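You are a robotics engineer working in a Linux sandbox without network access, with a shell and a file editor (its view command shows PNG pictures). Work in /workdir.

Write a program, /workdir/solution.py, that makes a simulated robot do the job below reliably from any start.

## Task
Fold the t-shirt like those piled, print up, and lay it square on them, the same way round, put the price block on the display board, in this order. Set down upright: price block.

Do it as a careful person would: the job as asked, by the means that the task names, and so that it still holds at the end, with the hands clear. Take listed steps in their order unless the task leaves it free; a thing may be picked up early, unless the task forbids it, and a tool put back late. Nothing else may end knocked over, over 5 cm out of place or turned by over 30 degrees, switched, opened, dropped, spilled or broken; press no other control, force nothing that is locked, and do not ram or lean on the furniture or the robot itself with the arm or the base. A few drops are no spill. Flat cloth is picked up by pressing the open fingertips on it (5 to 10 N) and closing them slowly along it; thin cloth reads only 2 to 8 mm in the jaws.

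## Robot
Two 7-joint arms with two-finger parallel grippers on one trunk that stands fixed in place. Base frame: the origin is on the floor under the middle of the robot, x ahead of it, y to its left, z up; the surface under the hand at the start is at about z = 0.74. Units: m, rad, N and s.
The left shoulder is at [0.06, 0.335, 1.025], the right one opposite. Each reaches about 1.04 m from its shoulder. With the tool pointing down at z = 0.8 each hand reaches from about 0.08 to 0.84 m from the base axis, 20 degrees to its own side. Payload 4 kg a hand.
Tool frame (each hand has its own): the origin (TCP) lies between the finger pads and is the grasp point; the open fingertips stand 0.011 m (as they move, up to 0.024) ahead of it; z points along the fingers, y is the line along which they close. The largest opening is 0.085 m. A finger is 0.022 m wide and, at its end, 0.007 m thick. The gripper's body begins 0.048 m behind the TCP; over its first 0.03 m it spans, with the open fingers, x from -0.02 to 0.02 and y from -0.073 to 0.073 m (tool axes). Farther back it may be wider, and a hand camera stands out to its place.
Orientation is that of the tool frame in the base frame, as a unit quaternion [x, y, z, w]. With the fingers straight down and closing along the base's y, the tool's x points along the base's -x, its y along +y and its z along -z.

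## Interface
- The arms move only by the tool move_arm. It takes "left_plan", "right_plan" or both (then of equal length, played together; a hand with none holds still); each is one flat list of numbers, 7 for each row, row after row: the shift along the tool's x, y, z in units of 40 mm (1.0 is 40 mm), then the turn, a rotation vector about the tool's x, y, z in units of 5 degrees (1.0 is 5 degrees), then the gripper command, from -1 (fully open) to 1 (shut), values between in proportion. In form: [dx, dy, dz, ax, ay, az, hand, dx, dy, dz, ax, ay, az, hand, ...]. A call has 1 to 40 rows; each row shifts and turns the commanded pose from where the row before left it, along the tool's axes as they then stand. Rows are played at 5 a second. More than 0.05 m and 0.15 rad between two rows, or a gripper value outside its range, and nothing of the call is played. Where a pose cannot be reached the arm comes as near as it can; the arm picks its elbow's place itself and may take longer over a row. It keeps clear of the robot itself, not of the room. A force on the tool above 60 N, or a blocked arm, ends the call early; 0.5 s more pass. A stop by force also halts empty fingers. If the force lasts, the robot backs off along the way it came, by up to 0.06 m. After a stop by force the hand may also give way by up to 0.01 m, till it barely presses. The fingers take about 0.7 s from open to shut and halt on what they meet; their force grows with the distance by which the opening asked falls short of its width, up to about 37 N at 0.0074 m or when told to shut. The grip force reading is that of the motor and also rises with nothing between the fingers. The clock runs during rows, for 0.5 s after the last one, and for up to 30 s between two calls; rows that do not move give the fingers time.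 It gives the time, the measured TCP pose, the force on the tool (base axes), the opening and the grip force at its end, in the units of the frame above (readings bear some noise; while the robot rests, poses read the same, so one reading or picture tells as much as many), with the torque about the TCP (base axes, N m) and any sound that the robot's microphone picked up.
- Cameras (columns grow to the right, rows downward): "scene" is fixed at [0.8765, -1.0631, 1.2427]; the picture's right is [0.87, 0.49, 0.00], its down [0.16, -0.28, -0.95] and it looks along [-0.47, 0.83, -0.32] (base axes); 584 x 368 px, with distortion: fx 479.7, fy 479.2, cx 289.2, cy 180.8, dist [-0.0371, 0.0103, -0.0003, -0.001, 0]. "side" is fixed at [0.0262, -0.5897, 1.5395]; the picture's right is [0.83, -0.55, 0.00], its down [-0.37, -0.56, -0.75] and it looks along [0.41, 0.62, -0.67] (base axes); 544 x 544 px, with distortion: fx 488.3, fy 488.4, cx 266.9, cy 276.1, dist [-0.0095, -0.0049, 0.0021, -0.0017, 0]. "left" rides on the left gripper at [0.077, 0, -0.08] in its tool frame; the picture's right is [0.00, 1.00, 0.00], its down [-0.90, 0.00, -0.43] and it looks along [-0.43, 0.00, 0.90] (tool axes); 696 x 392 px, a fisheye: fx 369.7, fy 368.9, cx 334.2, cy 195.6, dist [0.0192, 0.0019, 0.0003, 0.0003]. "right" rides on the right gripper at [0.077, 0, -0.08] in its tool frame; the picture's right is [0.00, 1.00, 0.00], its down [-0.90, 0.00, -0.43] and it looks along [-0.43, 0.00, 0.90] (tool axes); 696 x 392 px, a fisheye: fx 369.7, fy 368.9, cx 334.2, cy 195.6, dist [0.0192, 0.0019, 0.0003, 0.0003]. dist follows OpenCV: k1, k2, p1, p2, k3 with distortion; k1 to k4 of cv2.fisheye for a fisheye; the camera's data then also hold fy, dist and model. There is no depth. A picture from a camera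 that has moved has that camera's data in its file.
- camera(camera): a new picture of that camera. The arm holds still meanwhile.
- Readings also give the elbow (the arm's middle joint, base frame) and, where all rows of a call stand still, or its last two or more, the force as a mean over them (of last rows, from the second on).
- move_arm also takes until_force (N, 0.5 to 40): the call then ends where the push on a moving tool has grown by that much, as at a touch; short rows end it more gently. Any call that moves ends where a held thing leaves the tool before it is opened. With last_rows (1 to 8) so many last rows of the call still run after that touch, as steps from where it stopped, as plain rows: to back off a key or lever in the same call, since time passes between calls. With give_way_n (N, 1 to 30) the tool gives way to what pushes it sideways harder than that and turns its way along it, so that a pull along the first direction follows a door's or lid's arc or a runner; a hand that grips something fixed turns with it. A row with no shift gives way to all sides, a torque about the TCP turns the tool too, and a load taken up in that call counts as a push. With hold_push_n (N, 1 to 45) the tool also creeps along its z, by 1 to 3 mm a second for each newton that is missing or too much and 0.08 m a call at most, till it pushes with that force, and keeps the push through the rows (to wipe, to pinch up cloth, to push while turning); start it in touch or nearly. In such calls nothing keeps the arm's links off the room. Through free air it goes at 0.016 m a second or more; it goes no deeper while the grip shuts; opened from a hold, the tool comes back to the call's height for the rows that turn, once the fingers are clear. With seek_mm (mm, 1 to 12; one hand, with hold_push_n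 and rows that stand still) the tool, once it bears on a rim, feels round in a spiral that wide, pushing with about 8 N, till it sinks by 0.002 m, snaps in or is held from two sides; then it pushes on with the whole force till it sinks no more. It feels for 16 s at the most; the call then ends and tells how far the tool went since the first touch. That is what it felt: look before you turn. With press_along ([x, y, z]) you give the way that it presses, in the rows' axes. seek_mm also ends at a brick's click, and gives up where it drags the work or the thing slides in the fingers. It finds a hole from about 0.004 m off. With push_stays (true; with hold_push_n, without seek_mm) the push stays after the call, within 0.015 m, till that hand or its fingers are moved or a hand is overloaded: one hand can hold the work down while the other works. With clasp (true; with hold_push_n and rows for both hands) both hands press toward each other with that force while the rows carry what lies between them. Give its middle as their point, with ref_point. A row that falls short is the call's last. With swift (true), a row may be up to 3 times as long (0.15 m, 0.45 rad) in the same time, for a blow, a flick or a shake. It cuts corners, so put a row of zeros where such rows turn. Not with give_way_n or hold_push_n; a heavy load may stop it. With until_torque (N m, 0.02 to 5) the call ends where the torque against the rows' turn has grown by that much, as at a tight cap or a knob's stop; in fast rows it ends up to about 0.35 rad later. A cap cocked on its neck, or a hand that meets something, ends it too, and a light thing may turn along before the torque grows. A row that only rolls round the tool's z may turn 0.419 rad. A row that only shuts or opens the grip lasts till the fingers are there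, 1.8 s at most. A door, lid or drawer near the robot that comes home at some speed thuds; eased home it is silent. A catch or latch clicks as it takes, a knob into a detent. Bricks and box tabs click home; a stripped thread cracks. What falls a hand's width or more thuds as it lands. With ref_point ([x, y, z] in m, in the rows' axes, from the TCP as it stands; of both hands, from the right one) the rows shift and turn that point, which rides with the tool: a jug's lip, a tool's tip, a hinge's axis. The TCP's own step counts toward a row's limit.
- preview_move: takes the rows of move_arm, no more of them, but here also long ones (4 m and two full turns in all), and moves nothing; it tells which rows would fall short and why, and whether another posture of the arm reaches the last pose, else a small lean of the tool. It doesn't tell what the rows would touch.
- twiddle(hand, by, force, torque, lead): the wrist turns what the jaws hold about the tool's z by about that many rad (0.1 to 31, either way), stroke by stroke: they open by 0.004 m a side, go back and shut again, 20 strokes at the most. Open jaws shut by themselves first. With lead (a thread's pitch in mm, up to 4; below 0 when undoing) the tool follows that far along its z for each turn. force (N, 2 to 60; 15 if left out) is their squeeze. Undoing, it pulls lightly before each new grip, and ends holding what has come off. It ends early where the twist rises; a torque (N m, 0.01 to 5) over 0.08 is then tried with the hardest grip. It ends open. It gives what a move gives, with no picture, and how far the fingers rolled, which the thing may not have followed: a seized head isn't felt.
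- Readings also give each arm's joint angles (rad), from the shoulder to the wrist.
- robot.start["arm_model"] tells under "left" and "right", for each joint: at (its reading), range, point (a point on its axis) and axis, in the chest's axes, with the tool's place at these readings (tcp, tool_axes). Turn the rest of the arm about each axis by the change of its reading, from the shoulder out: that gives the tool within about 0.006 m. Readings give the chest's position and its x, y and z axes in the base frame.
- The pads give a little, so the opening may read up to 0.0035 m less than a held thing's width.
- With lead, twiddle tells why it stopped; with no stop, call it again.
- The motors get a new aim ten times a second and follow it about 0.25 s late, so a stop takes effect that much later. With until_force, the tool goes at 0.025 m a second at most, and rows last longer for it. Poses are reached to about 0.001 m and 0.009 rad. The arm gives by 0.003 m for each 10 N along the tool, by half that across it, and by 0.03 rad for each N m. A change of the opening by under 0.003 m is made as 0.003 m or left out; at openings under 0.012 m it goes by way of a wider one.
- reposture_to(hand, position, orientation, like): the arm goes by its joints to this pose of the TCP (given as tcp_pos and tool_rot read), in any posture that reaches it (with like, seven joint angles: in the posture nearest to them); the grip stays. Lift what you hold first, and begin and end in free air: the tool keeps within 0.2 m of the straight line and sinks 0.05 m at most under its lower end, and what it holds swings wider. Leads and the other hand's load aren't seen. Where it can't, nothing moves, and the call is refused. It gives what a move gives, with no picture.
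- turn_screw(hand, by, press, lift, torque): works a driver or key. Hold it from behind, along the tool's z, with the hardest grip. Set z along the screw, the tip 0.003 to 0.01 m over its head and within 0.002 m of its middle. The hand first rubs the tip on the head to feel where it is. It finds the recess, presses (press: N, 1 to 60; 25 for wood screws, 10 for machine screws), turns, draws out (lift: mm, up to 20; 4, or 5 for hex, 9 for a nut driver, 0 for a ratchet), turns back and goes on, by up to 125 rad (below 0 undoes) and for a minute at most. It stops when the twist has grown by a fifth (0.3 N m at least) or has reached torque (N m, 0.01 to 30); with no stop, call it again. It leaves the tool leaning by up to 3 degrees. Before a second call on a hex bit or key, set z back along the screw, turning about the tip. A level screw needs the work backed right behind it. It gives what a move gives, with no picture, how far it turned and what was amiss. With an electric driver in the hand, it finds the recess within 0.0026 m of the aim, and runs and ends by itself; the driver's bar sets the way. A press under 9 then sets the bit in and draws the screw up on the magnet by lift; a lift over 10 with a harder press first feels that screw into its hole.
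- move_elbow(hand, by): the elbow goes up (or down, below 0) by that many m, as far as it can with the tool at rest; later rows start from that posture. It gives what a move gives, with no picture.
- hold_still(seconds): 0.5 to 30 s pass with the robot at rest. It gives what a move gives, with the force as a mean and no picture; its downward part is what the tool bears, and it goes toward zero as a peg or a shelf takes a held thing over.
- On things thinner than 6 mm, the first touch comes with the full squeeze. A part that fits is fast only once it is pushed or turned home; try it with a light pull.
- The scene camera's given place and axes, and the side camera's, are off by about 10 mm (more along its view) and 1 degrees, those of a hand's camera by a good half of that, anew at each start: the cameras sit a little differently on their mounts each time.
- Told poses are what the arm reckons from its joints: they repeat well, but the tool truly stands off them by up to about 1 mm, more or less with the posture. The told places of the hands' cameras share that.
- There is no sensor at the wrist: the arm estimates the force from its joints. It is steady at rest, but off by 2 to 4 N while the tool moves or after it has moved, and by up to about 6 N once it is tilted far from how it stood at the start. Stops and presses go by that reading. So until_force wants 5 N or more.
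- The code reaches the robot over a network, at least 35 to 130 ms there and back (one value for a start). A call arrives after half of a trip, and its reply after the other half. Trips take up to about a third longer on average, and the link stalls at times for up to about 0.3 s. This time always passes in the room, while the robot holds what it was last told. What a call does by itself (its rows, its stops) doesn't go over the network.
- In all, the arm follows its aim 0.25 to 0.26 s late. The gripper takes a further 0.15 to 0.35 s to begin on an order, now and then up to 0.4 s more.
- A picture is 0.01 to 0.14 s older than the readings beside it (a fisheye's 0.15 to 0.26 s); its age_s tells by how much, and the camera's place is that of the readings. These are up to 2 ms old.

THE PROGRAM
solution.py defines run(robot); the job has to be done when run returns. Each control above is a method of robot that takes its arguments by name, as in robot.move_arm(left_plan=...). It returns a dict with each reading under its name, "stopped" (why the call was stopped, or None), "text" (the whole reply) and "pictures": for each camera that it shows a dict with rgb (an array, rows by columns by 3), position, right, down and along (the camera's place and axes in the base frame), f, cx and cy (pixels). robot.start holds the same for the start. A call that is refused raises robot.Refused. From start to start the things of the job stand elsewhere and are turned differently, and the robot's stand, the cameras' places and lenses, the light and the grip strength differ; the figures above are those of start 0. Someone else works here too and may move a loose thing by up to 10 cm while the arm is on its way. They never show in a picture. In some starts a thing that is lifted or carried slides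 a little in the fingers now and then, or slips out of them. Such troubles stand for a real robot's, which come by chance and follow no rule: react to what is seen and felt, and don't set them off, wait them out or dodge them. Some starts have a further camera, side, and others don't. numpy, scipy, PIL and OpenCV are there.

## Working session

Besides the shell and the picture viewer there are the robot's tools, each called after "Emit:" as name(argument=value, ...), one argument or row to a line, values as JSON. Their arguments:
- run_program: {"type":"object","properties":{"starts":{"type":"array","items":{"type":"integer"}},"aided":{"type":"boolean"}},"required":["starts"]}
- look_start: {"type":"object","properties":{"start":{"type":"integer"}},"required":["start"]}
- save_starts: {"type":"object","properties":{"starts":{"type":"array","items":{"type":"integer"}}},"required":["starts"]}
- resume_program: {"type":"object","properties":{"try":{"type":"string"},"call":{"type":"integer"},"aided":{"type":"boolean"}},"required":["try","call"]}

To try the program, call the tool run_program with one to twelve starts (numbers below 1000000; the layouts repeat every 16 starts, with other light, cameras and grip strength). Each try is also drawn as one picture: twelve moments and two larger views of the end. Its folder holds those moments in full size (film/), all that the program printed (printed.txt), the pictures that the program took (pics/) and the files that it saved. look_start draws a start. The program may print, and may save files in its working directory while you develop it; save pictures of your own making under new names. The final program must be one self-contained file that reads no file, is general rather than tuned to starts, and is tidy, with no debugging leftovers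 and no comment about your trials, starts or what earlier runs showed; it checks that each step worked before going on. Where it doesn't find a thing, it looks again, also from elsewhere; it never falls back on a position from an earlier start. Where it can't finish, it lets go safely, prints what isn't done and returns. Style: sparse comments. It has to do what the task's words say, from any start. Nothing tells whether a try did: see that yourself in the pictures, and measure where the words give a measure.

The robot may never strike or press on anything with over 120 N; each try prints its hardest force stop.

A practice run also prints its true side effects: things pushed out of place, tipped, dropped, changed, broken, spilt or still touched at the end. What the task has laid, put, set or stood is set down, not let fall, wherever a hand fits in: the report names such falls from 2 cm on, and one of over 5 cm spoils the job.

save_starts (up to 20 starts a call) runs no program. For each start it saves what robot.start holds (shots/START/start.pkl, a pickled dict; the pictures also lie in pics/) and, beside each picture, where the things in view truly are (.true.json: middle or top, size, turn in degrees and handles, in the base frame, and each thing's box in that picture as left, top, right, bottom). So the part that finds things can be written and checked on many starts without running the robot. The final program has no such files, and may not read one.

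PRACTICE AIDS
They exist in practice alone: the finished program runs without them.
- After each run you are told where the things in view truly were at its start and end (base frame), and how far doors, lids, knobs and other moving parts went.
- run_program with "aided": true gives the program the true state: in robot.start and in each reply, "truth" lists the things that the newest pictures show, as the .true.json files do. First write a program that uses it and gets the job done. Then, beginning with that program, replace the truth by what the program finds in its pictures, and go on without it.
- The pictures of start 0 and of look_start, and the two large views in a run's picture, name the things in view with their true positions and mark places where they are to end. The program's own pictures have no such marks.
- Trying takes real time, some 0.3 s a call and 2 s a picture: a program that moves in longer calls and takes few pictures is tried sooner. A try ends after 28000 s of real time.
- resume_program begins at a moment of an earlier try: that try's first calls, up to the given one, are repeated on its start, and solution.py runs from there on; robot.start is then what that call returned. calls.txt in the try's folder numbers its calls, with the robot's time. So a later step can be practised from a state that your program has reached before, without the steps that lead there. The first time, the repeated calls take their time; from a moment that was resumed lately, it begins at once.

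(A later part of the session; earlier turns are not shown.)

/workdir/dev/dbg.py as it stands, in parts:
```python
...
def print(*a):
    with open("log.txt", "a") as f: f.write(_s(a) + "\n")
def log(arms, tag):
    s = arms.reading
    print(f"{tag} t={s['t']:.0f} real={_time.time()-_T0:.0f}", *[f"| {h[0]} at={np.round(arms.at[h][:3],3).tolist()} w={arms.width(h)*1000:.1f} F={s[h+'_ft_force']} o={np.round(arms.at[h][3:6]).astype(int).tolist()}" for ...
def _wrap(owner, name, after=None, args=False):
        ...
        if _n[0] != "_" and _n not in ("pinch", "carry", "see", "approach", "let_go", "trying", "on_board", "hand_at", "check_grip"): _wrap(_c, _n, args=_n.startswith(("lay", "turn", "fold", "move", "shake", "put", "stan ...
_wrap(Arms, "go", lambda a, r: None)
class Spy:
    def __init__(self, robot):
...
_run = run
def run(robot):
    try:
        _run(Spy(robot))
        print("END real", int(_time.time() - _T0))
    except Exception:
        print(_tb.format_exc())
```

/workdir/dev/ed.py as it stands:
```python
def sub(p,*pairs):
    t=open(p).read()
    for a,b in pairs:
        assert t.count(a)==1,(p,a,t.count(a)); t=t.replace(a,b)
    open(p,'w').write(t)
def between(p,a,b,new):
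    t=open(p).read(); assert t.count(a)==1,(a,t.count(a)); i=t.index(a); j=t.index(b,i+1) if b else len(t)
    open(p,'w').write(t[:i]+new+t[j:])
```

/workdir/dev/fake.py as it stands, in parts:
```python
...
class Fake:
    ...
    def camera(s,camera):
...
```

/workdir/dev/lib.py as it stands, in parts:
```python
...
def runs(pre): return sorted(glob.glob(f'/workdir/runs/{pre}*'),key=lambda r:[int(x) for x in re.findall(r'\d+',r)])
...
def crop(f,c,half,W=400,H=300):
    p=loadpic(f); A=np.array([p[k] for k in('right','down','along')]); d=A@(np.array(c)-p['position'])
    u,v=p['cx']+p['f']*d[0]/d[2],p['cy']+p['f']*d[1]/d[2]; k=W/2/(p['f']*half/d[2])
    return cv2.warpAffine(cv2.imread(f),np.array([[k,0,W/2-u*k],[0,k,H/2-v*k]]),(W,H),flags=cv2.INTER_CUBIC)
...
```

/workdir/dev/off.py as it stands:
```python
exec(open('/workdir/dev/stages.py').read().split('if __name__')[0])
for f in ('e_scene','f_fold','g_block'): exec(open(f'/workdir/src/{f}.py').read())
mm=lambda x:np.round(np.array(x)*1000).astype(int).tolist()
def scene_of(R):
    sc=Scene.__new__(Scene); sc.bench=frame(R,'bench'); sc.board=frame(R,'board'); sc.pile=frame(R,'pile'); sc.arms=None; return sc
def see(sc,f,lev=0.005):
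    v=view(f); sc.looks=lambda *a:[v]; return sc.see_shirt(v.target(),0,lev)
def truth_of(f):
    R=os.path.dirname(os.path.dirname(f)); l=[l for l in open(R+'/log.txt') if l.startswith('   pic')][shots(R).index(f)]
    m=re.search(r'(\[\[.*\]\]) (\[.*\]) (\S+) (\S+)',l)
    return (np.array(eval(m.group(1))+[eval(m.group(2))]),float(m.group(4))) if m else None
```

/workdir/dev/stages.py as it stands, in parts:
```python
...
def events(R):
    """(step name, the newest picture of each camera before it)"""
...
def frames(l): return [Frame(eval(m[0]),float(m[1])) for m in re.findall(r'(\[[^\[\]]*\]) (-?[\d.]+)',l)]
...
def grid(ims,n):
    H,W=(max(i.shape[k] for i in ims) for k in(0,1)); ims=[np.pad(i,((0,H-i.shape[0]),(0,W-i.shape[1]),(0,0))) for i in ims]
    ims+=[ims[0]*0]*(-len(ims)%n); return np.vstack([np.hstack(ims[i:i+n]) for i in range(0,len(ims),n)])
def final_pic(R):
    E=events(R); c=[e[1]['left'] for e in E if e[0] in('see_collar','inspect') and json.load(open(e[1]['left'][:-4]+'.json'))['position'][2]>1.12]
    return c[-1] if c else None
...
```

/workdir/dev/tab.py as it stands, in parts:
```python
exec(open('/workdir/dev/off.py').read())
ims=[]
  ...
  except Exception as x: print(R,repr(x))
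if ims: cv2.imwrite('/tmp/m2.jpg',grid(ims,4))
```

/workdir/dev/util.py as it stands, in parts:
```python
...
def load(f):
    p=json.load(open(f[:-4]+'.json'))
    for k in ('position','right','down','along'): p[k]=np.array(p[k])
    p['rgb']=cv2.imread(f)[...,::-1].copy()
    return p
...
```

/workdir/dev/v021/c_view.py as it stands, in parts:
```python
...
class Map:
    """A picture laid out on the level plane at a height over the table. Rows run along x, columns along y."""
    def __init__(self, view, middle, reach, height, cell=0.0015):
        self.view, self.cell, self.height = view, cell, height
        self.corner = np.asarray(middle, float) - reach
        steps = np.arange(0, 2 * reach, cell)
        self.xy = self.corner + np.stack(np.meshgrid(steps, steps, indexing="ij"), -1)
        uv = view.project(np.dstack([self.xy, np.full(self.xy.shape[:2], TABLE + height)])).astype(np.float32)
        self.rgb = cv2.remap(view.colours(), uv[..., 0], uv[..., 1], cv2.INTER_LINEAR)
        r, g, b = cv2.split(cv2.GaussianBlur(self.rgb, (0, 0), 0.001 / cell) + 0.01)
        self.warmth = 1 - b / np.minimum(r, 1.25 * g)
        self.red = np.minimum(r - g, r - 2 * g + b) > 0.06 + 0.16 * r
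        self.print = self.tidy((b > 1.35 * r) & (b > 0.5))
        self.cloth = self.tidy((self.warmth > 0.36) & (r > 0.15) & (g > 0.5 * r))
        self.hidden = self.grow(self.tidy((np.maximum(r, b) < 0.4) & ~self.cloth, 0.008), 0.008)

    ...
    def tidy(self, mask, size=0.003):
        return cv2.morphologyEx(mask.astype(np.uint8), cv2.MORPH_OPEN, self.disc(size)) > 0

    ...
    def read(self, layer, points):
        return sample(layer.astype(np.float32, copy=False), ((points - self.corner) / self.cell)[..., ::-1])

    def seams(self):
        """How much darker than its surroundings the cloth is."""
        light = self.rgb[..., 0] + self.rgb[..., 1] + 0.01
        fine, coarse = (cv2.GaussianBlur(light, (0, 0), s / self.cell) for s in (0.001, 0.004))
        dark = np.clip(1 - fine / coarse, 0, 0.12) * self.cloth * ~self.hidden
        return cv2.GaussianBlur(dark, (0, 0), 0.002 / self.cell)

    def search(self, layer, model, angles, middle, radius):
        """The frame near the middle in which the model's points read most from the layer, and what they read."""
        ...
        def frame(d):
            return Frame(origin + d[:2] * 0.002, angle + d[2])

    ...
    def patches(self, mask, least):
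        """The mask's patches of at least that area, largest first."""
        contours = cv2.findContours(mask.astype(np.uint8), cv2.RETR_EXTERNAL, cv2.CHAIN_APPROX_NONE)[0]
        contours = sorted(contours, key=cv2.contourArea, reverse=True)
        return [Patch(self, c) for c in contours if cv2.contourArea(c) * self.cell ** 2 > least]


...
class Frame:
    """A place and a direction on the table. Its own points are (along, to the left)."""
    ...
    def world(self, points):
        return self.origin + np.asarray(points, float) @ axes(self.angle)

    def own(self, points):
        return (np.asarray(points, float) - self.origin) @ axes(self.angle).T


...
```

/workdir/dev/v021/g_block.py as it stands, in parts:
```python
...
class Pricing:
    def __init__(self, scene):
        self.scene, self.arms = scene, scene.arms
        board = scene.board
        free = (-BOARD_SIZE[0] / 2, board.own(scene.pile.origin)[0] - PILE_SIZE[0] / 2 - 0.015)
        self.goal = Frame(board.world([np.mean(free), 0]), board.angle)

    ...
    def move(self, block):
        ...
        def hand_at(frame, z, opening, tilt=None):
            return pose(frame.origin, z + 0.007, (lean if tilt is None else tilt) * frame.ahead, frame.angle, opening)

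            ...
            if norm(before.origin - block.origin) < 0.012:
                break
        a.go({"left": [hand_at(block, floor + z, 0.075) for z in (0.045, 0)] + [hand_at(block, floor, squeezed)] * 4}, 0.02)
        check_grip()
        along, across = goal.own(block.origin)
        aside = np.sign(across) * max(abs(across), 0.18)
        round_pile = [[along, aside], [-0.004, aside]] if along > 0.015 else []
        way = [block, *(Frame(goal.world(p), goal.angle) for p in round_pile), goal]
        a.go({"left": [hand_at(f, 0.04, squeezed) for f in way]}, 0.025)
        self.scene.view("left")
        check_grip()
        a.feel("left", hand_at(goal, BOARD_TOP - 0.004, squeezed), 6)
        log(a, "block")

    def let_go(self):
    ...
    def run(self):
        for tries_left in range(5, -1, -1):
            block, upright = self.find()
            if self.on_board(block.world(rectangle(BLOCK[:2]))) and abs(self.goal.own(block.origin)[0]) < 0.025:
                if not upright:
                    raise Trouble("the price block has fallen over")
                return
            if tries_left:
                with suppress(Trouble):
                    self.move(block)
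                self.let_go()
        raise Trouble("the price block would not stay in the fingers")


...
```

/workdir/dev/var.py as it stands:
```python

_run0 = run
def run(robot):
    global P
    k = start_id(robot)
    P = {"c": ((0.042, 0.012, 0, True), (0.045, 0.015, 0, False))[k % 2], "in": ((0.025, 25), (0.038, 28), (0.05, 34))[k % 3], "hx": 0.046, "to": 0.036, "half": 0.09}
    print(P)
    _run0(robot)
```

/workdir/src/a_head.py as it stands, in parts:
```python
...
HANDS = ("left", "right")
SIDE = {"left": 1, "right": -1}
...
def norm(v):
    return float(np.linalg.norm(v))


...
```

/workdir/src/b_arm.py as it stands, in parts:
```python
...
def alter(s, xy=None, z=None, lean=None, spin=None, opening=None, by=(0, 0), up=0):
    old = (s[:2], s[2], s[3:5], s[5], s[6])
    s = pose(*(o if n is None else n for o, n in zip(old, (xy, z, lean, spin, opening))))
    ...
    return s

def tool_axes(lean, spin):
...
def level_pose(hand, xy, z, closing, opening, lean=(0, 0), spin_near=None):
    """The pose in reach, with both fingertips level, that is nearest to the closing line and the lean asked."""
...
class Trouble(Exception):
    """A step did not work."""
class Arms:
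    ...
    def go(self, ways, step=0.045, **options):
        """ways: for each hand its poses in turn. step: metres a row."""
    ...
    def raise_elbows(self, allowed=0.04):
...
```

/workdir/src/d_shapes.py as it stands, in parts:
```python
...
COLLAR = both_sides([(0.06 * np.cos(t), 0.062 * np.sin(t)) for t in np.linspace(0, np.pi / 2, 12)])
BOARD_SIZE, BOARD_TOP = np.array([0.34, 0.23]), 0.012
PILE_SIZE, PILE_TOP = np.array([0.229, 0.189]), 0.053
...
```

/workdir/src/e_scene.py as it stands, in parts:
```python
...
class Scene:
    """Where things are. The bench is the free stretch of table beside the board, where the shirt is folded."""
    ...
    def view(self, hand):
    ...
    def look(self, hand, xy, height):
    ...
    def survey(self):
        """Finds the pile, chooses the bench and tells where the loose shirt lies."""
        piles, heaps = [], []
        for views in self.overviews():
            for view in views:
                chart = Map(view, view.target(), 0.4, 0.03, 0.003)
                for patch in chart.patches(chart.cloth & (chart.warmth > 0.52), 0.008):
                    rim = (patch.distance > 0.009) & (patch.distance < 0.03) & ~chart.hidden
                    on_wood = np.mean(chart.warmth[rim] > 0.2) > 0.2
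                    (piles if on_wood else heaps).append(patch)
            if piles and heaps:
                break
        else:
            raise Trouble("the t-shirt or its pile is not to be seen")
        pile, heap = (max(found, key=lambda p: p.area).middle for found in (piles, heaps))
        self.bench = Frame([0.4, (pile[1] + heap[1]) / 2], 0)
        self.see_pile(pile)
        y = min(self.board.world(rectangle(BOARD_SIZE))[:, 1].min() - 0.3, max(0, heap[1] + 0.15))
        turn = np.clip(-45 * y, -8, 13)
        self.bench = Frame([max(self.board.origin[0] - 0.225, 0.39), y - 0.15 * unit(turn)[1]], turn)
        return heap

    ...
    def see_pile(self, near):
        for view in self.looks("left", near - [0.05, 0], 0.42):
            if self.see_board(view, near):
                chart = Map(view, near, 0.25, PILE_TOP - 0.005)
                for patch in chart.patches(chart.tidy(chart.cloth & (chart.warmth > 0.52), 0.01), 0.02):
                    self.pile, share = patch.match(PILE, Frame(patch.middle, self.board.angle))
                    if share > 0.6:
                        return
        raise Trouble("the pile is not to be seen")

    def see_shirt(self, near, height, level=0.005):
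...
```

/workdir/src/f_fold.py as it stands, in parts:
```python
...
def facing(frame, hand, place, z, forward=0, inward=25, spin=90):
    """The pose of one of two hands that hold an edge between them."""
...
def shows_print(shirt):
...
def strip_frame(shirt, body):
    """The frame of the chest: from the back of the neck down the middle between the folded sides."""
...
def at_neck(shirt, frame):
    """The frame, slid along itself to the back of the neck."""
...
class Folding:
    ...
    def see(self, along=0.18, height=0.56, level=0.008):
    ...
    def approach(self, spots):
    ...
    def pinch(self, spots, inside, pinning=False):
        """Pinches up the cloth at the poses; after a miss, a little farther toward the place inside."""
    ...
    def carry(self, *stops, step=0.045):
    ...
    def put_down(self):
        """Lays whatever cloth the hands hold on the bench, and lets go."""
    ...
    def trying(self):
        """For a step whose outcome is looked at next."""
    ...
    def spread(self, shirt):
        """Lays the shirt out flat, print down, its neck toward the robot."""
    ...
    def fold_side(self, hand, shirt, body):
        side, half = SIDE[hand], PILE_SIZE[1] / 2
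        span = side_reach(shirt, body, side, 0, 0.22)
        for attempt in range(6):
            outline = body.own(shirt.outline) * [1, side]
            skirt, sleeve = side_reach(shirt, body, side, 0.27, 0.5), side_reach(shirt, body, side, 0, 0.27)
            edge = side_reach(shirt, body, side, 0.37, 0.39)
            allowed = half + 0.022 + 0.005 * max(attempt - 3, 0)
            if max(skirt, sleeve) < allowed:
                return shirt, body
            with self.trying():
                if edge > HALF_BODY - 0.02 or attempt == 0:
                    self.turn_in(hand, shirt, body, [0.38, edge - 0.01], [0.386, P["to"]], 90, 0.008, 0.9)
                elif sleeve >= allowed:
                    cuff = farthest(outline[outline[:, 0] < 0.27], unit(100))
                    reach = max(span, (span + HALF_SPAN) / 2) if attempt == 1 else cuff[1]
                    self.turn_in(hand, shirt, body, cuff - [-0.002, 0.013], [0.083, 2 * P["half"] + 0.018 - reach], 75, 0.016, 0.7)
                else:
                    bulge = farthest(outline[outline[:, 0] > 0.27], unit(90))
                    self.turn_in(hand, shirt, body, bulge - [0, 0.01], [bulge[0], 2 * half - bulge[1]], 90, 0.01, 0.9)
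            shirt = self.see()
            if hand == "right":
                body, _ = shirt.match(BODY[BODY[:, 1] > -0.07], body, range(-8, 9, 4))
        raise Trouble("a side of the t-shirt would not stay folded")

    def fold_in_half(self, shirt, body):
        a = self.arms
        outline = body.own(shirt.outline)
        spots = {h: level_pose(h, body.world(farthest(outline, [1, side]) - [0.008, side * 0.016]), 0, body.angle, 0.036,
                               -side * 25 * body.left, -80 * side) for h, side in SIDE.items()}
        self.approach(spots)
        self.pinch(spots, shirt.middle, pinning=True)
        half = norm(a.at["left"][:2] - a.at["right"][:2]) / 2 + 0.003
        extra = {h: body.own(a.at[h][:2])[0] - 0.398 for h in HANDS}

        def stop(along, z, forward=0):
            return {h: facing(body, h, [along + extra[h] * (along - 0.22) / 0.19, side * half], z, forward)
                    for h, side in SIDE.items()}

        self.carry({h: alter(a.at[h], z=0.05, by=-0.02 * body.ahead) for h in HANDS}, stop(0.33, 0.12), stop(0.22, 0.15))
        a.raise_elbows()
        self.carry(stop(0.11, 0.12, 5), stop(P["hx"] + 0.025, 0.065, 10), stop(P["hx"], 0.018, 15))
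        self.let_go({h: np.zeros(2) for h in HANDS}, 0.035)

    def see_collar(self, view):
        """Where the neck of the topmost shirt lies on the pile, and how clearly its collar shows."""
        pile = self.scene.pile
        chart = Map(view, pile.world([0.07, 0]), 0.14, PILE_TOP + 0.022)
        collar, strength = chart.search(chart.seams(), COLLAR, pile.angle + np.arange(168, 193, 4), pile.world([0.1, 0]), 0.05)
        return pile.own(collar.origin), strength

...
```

View /tmp/m3.jpg

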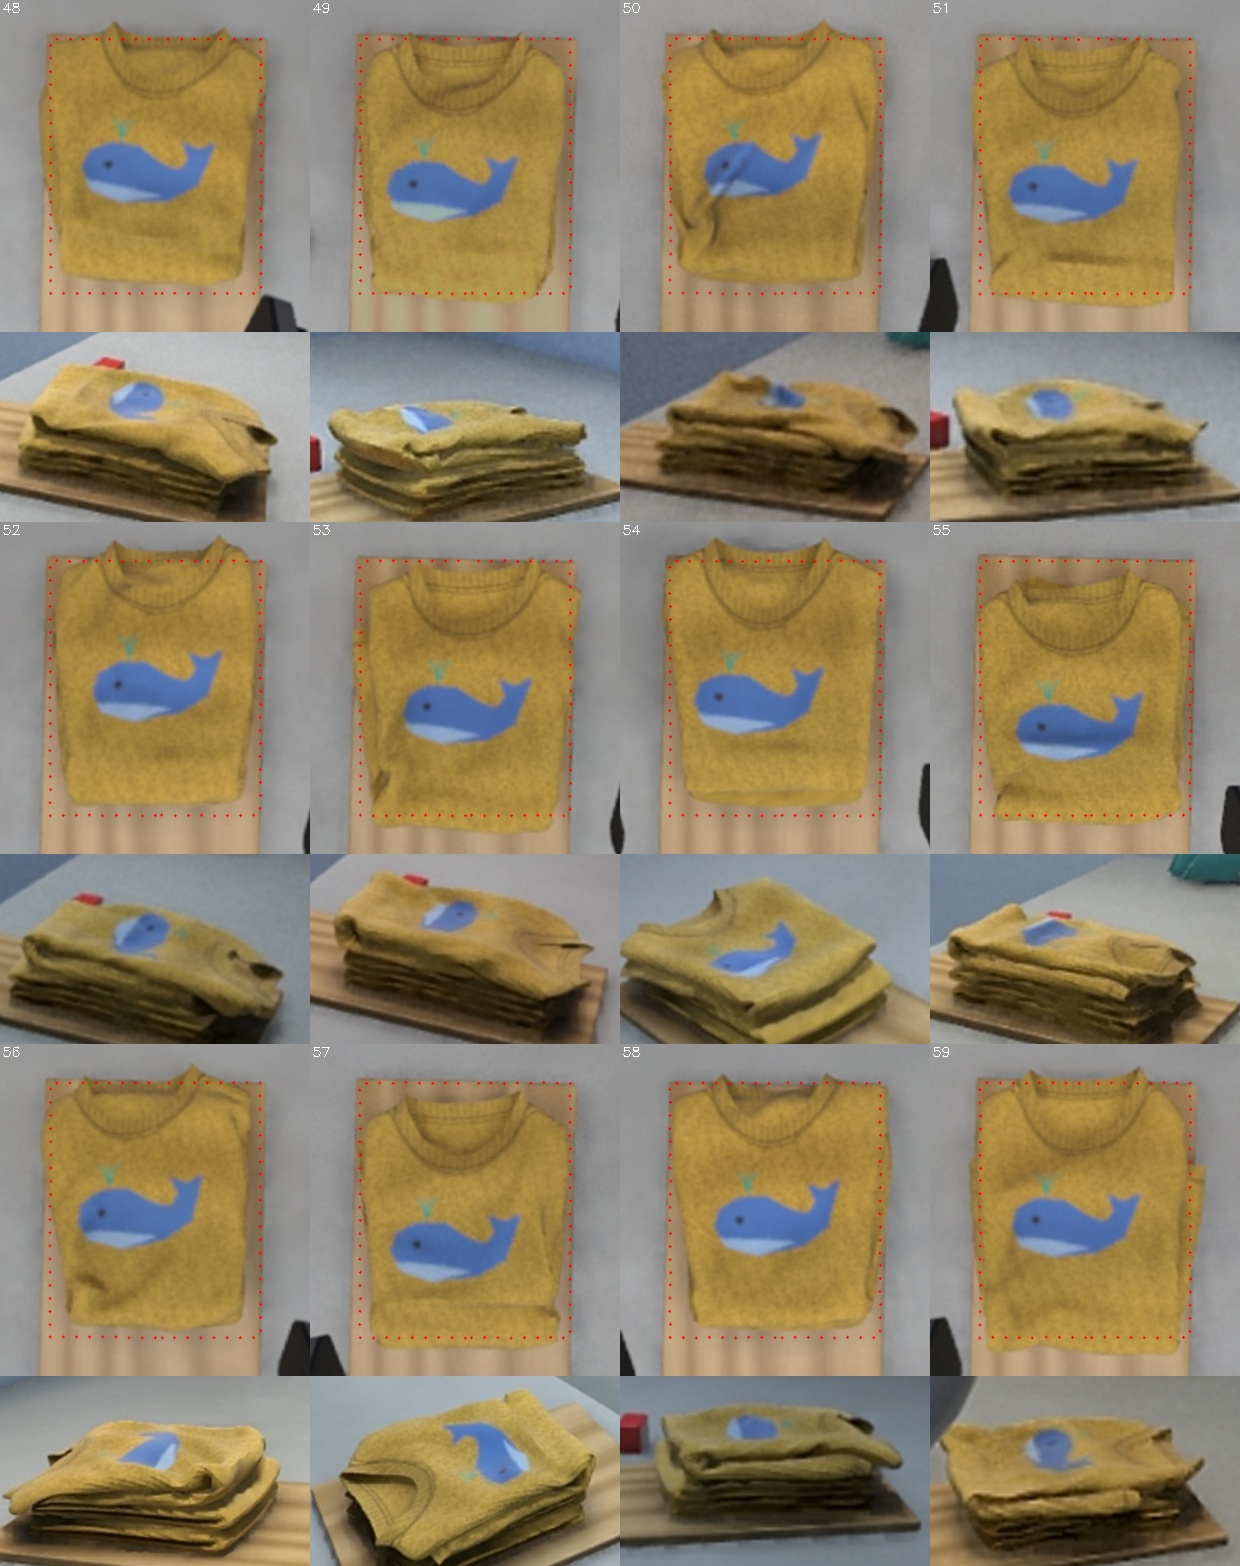

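```bash
cd /workdir && cp -r src dev/v023 && cat > /tmp/u.py <<'E'
exec(open('/workdir/dev/off.py').read())
from multiprocessing import Pool
def one(R):
  try:
    E=events(R); sc=scene_of(R); p=sc.pile; out=[R[-11:]]
    c=[e for e in E if e[0]=='see_collar']
    for e in c[1::2]:
        T=mm(p.own(truth_of(e[1]['left'])[0][4,:2])); o=[]
        for lev in (0.01,0.018):
            ch=[Map(view(e[1][h]),p.world([0.07,0]),0.14,PILE_TOP+lev) for h in HANDS]
            f,s=ch[0].search(np.mean([k.seams() for k in ch],0),COLLAR,p.angle+np.arange(168,193,4),p.world([0.115,0]),0.045)
            o+=[mm(p.own(f.origin)),mm(s)]
        out+=['T',T,*o,'|']
    ch=Map(view(final_pic(R)),p.origin,0.25,PILE_TOP+0.012)
    pa=ch.patches(ch.tidy(ch.cloth&(ch.warmth>0.52),0.006),0.02)[0]; o=p.own(pa.outline)
    out+=['box',mm(o.min(0)),mm(o.max(0)),mm(np.ptp(o,axis=0)),'fill',round(pa.area/np.ptp(o,axis=0).prod(),2),'print',round(ch.print[pa.mask].sum()*ch.cell**2*1e4),mm(p.own(ch.xy[ch.print&pa.mask].mean(0)))]
    return ' '.join(str(x).replace(' ','') for x in out)
  except Exception as x: return R+repr(x)
print('\n'.join(Pool(6).map(one,runs('022')+runs('023'))))
ims=[]
for R in runs('023')[:8]:
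    E=events(R); e=[e for e in E if e[0]=='spot']
    for k in (e[1],e[-1]):
        b=frames(k[2])[0]; ims.append(crop(k[1]['left'],[*b.origin,0.765],0.06,200,160))
cv2.imwrite('/tmp/m2.jpg',grid(ims,8))
E
python3 /tmp/u.py
```

```text
022_start44 T [121,31] [128,34] 19 [121,33] 17 | T [125,5] [127,2] 21 [118,8] 19 | box [-114,-137] [125,104] [239,241] fill 0.8 print 39 [-18,9]
022_start45 T [113,8] [126,12] 17 [117,14] 17 | T [110,-8] [126,-5] 21 [120,-4] 21 | box [-119,-104] [117,99] [236,203] fill 0.82 print 39 [-30,2]
022_start46 T [101,-16] [127,-13] 22 [119,-22] 20 | T [105,-4] [129,2] 21 [125,-7] 22 | box [-131,-109] [108,97] [239,205] fill 0.82 print 35 [-35,4]
022_start47 T [121,15] [122,22] 28 [115,23] 25 | T [121,-2] [121,3] 25 [117,4] 22 | box [-126,-126] [119,105] [245,231] fill 0.8 print 38 [-28,-2]
022_start52 T [124,-37] [132,-32] 15 [118,-35] 13 | T [124,-24] [119,-21] 16 [124,9] 14 | box [-115,-106] [125,128] [240,234] fill 0.82 print 37 [-15,7]
022_start53 T [121,-20] [123,-14] 29 [115,-14] 26 | T [121,-3] [124,3] 29 [117,4] 27 | box [-128,-96] [121,117] [249,213] fill 0.83 print 40 [-25,2]
022_start54 T [117,-3] [132,10] 21 [123,12] 20 | box [-126,-94] [122,95] [248,188] fill 0.87 print 39 [-17,17]
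022_start55 T [125,16] [122,25] 24 [115,23] 21 | T [123,1] [120,9] 30 [111,11] 25 | T [122,-7] [121,1] 30 [111,3] 25 | box [-120,-121] [117,112] [237,233] fill 0.81 print 38 [-30,10]
022_start56 T [122,-21] [127,1] 18 [119,3] 18 | box [-114,-97] [122,117] [236,215] fill 0.83 print 39 [-22,12]
022_start57 T [115,19] [130,26] 19 [123,25] 18 | T [116,5] [130,15] 22 [123,12] 24 | box [-117,-87] [119,98] [236,185] fill 0.86 print 39 [-23,11]
/workdir/runs/022_start58TypeError('expected str, bytes or os.PathLike object, not NoneType')
022_start59 T [118,-10] [137,-1] 17 [129,0] 16 | box [-125,-109] [120,106] [245,216] fill 0.8 print 40 [-12,6]
023_start48 T [124,-13] [146,-4] 15 [138,-3] 15 | box [-108,-98] [127,104] [234,202] fill 0.85 print 40 [-6,13]
023_start49 T [111,12] [133,7] 21 [125,7] 18 | T [113,-1] [136,-6] 19 [120,6] 19 | box [-123,-89] [118,98] [241,188] fill 0.87 print 35 [-20,16]
023_start50 T [120,11] [144,19] 15 [136,17] 14 | T [122,5] [140,12] 17 [133,11] 16 | box [-106,-93] [128,102] [234,195] fill 0.86 print 34 [-3,17]
023_start51 T [110,0] [128,15] 20 [115,7] 19 | box [-127,-87] [115,102] [242,188] fill 0.88 print 39 [-24,16]
023_start52 T [126,-34] [148,-31] 17 [135,-21] 16 | T [131,-20] [147,-12] 18 [136,-8] 18 | box [-105,-93] [132,92] [238,185] fill 0.9 print 40 [-1,3]
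023_start53 T [112,-12] [117,-6] 25 [110,-5] 25 | box [-131,-103] [116,101] [247,204] fill 0.85 print 39 [-23,4]
023_start54 T [124,2] [131,11] 24 [130,9] 24 | box [-107,-97] [134,102] [240,198] fill 0.86 print 40 [-13,20]
023_start55 T [99,15] [105,20] 27 [100,19] 29 | T [99,4] [115,19] 23 [102,6] 24 | box [-123,-94] [107,97] [230,191] fill 0.88 print 38 [-39,9]
023_start56 T [123,19] [138,26] 9 [138,44] 11 | T [125,11] [148,35] 11 [140,34] 11 | box [-108,-86] [127,102] [236,189] fill 0.86 print 39 [-5,17]
023_start57 T [105,3] [117,17] 24 [106,7] 25 | box [-125,-93] [106,98] [231,191] fill 0.88 print 40 [-36,13]
023_start58 T [119,-3] [144,5] 19 [138,6] 19 | box [-108,-104] [119,93] [227,197] fill 0.88 print 40 [-11,2]
023_start59 T [123,3] [123,9] 27 [113,12] 24 | T [122,-2] [119,4] 29 [111,6] 27 | box [-130,-107] [125,103] [256,210] fill 0.87 print 38 [-15,14]
```

View /tmp/m2.jpg

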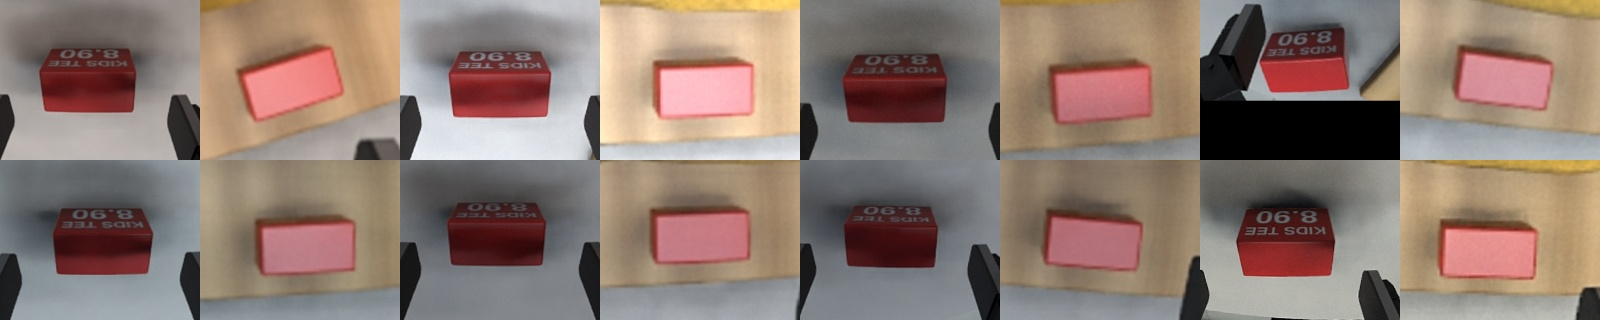

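```bash
cd /workdir && cat > /tmp/u.py <<'E'
exec(open('/workdir/dev/off.py').read())
T={48:[0.534,0.253,-73],49:[0.679,0.118,-87],50:[0.624,0.158,-86],51:[0.623,0.185,-96],52:[0.54,0.087,-88],53:[0.589,0.295,-87],54:[0.732,0.241,-95],55:[0.474,0.187,-92],56:[0.585,0.196,-82],57:[0.691,0.19,-102],58:[0.572,0.224,-98],59:[0.585,0.242,-99]}
for R in runs('023'):
    p=frame(R,'pile'); t=T[int(R[-2:])]; print(mm(p.own(t[:2])),round(t[2]+90-p.angle,1),end='; ')
E
python3 /tmp/u.py; python3 - <<'E'
import json,glob
for t in json.load(open(glob.glob('/workdir/shots/33/pics/*left*.true.json')[0]))['things']: print(t)
E
cat > /tmp/e.py <<'E'
exec(open('/workdir/dev/ed.py').read())
F='/workdir/src/f_fold.py'; S='/workdir/src/e_scene.py'; B='/workdir/src/g_block.py'; A='/workdir/src/b_arm.py'
sub(F,('[0.386, P["to"]]','[0.386, 0.04]'),('2 * P["half"] + 0.018 - reach','2 * half + 0.009 - reach'),
 ('stop(P["hx"] + 0.025, 0.065, 10), stop(P["hx"], 0.018, 15)','stop(0.065, 0.065, 10), stop(0.04, 0.018, 15)'))
between(F,"    def see_collar",None,'''    def see_collar(self, *views):
        """Where the neck of the topmost shirt lies on the pile."""
        pile = self.scene.pile
        charts = [Map(view, pile.world([0.07, 0]), 0.14, PILE_TOP + 0.017) for view in views]
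        seams = sum(chart.seams() for chart in charts)
        collar, _ = charts[0].search(seams, COLLAR, pile.angle + np.arange(168, 193, 4), pile.world([0.11, 0]), 0.045)
        return pile.own(collar.origin)

    def take_by_fold(self, shirt, body):
        """Lifts the packet by the two ends of its fold. Tells where each hand holds it."""
        a = self.arms
        outline = body.own(shirt.outline)
        fold = outline[outline[:, 0] > outline[:, 0].max() - 0.05]
        spots = {}
        for h, side in SIDE.items():
            across = side * ((side * fold[:, 1]).max() - 0.03)
            edge = outline[abs(outline[:, 1] - across) < 0.01, 0].max()
            spots[h] = level_pose(h, body.world([edge - 0.013, across]), 0, body.angle, 0.044, -side * 25 * body.left, -80 * side)
        self.approach(spots)
        self.pinch(spots, body.origin, pinning=True)
        grip = {h: body.own(a.at[h][:2]) for h in HANDS}
        skew = (grip["left"][0] - grip["right"][0]) / 2
        self.carry({h: alter(a.at[h], z=0.07, by=-0.02 * body.ahead) for h in HANDS},
                   *({h: facing(body, h, [along, grip[h][1]], z + side * skew) for h, side in SIDE.items()}
                     for along, z in ((0.12, 0.17), (0.06, 0.24), (0.06, 0.3))))
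        return grip

    def lay_on_pile(self, shirt, body):
        """Draws the hanging packet, collar last, over the pile's far edge, which turns it print up."""
        a, pile = self.arms, self.scene.pile
        grip = self.take_by_fold(shirt, body)
        hang, middle = (grip["left"] + grip["right"]) / 2
        skew, half = (grip["left"] - grip["right"]) / 2
        length = body.own(shirt.outline)[:, 0].max()
        goal = Frame(pile.world([length / 2 - hang - 0.018, middle / 2]), pile.angle)

        def stop(along, z, forward=20):
            steep = min(z / hang, 1)
            return {h: facing(goal, h, [along - side * skew * np.sqrt(1 - steep ** 2), side * half],
                              PILE_TOP + z + side * skew * steep, forward) for h, side in SIDE.items()}

        for attempt in range(4):
            a.raise_elbows()
            self.carry(stop(hang + 0.07, hang + 0.07), *[stop(hang + 0.07, hang + 0.04)] * 3)
            self.carry(stop(hang + 0.07, hang - 0.02), stop(hang + 0.035, hang - 0.045), stop(hang - 0.03, 0.11),
                       stop(0.085, 0.08), stop(0.012, 0.04, 10), step=0.03)
            off = self.see_collar(*map(self.scene.view, HANDS))[1]
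            if abs(off) < 0.008 + 0.003 * attempt or attempt == 3:
                break
            self.carry(stop(0.07, 0.115), stop(hang - 0.04, hang - 0.01), stop(hang + 0.01, hang + 0.06))
            skew -= np.clip(off, -0.025, 0.025) * half / hang
        self.carry(stop(0, 0.012, 35), step=0.03)
        self.leave_fold()

    def leave_fold(self):
        """Opens the fingers and draws them back over the fold without dragging it."""
        a, pile = self.arms, self.scene.pile
        ways = {}
        for h in HANDS:
            s = alter(a.at[h], opening=0.04)
            front_tip = s[2] + 0.047 * max(tool_axes(s[3:5], s[5])[:2, 2] @ pile.ahead, 0)
            ways[h] = [s, s, s] + [alter(s, by=-back * pile.ahead, up=max(PILE_TOP + z - front_tip, 0))
                                   for back, z in ((0.008, 0.038), (0.05, 0.046), (0.06, 0.12))]
        a.go(ways, 0.02)
        a.go({h: [alter(a.at[h], z=0.22, by=[0.05, 0.04 * side], lean=(0, -20 * side))] for h, side in SIDE.items()})

    def inspect(self):
        """Whether the shirt lies print up on the pile, with its edges on the pile's and its collar in the middle."""
        pile = self.scene.pile
        view = self.scene.look("left", pile.origin, 0.45)
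        chart = Map(view, pile.origin, 0.25, PILE_TOP + 0.012)
        for top in chart.patches(chart.tidy(chart.yellow, 0.006), 0.02):
            outline = pile.own(top.outline)
            beyond = np.array([-outline.min(0), outline.max(0)]) - PILE_SIZE / 2
            errors = [*beyond.ravel(), *beyond.sum(0), self.see_collar(view)[1]]
            return shows_print(top) and max(map(abs, errors)) < 0.025
        return False

    def run(self):
        scene = self.scene
        shirt, body = self.spread(scene.see_shirt(scene.survey(), 0.34, 0.004))
        for hand in ("right", "left"):
            shirt, body = self.fold_side(hand, shirt, body)
        body = strip_frame(shirt, body)
        for _ in range(3):
            with self.trying():
                self.fold_in_half(shirt, body)
            scene.see_pile(scene.pile.origin)
            shirt = self.see(0.13, 0.4, 0.012)
            body = at_neck(shirt, body)
            if (abs(np.ptp(body.own(shirt.outline), axis=0) - PILE_SIZE) < 0.05).all():
                break
            shirt = self.see()
        else:
            raise Trouble("the t-shirt would not fold in half")
        self.lay_on_pile(shirt, body)
        if not self.inspect():
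            print("Not done: the t-shirt does not lie quite square on the pile.")


''')
sub('/workdir/src/c_view.py',('''        self.hidden =''','''        self.yellow = self.cloth & (self.warmth > 0.52)
        self.hidden ='''))
sub(S,("chart.patches(chart.cloth & (chart.warmth > 0.52), 0.008)","chart.patches(chart.yellow, 0.008)"),("chart.tidy(chart.cloth & (chart.warmth > 0.52), 0.01)","chart.tidy(chart.yellow, 0.01)"))
sub(B,("PILE_SIZE[0] / 2 - 0.015)","PILE_SIZE[0] / 2 - 0.01)"),('''hand_at(f, 0.04, squeezed) for f in way]}, 0.025)
        self.scene.view("left")
''','''hand_at(f, BOARD_TOP + 0.02, squeezed) for f in way]}, 0.025)
'''),('''        log(a, "block")
''',''),("abs(self.goal.own(block.origin)[0]) < 0.025","norm(block.origin - self.goal.origin) < 0.02"))
between(B,"def run(robot)",None,'''def run(robot):
    to_do = ["fold the t-shirt and lay it on the pile", "put the price block on the display board"]
    scene = Scene(robot, Arms(robot))
    folding = Folding(scene)
    try:
        folding.run()
        to_do.pop(0)
        Pricing(scene).run()
    except (Trouble, robot.Refused) as trouble:
        with suppress(Trouble, robot.Refused):
            folding.put_down()
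        print(f"Not done: {'; '.join(to_do)} ({trouble}).")
''')
sub('/workdir/dev/dbg.py',('''        _run(Spy(robot))
''','''        spy = Spy(robot)
        _run(spy)
        spy.camera(camera="scene")
'''),('_wrap(Arms, "go", lambda a, r: None)','_wrap(Arms, "go", lambda a, r: None)\n_wrap(Arms, "feel", lambda a, r: log(a[0], "block"))'))
E
python3 /tmp/e.py; : > dev/var.py; dev/build.sh; python3 dev/fake.py 33 | tail -3; grep -n 'P\[' src/*.py
```

```text
[-2, 1] -0.8; [-3, 0] -0.3; [-5, 2] -0.2; [-1, 0] -0.6; [-4, -5] -1.2; [-2, 0] -0.6; [-4, 1] -1.1; [1, -3] -0.6; [-1, 0] -0.7; [-1, -2] -0.7; [0, -3] -0.5; [-4, -3] -1.2; {'name': 'yellow t-shirt', 'centre': [0.639, -0.446, 0.772], 'corners': [[0.551, -0.375, 0.744], [0.66, -0.572, 0.748], [0.727, -0.511, 0.742], [0.591, -0.334, 0.743]], 'top_z': 0.851, 'own_corners': [[0.561, -0.434, 0.741], [0.633, -0.441, 0.741], [0.666, -0.553, 0.741], [0.602, -0.359, 0.741]], 'lies_open': 0.21, 'neck': [0.716, -0.487, 0.745], 'box': [-32, 184, 55, 302]}
{'name': 'price block', 'centre': [0.585, 0.312, 0.758], 'size': [0.056, 0.03, 0.036], 'yaw': -87.0, 'tilt': 0, 'foot_top_z': [0.74, 0.776], 'box': [454, 194, 505, 229]}
{'name': 'display board', 'top': [0.515, 0.114, 0.752], 'size': [0.23, 0.08], 'yaw': -88.0}
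{'name': 'folded yellow t-shirt', 'centre': [0.679, 0.118, 0.783], 'size': [0.189, 0.229, 0.021], 'yaw': -87.0, 'tilt': 0, 'foot_top_z': [0.773, 0.793], 'box': [254, 207, 400, 340]}
{'name': 'display board', 'centre': [0.645, 0.119, 0.746], 'size': [0.23, 0.34, 0.012], 'yaw': -88.0, 'tilt': 0, 'foot_top_z': [0.74, 0.752], 'box': [228, 122, 422, 336]}
{'name': 'folded yellow t-shirt', 'centre': [0.681, 0.121, 0.762], 'size': [0.189, 0.229, 0.021], 'yaw': -89.0, 'tilt': 0, 'foot_top_z': [0.752, 0.773], 'box': [262, 202, 400, 268]}
   pic 121 scene truth [[0.561, -0.434, 0.741], [0.633, -0.441, 0.741], [0.666, -0.553, 0.741], [0.602, -0.359, 0.741]] [0.716, -0.487, 0.745] 0.21 0.851
END real 5
```

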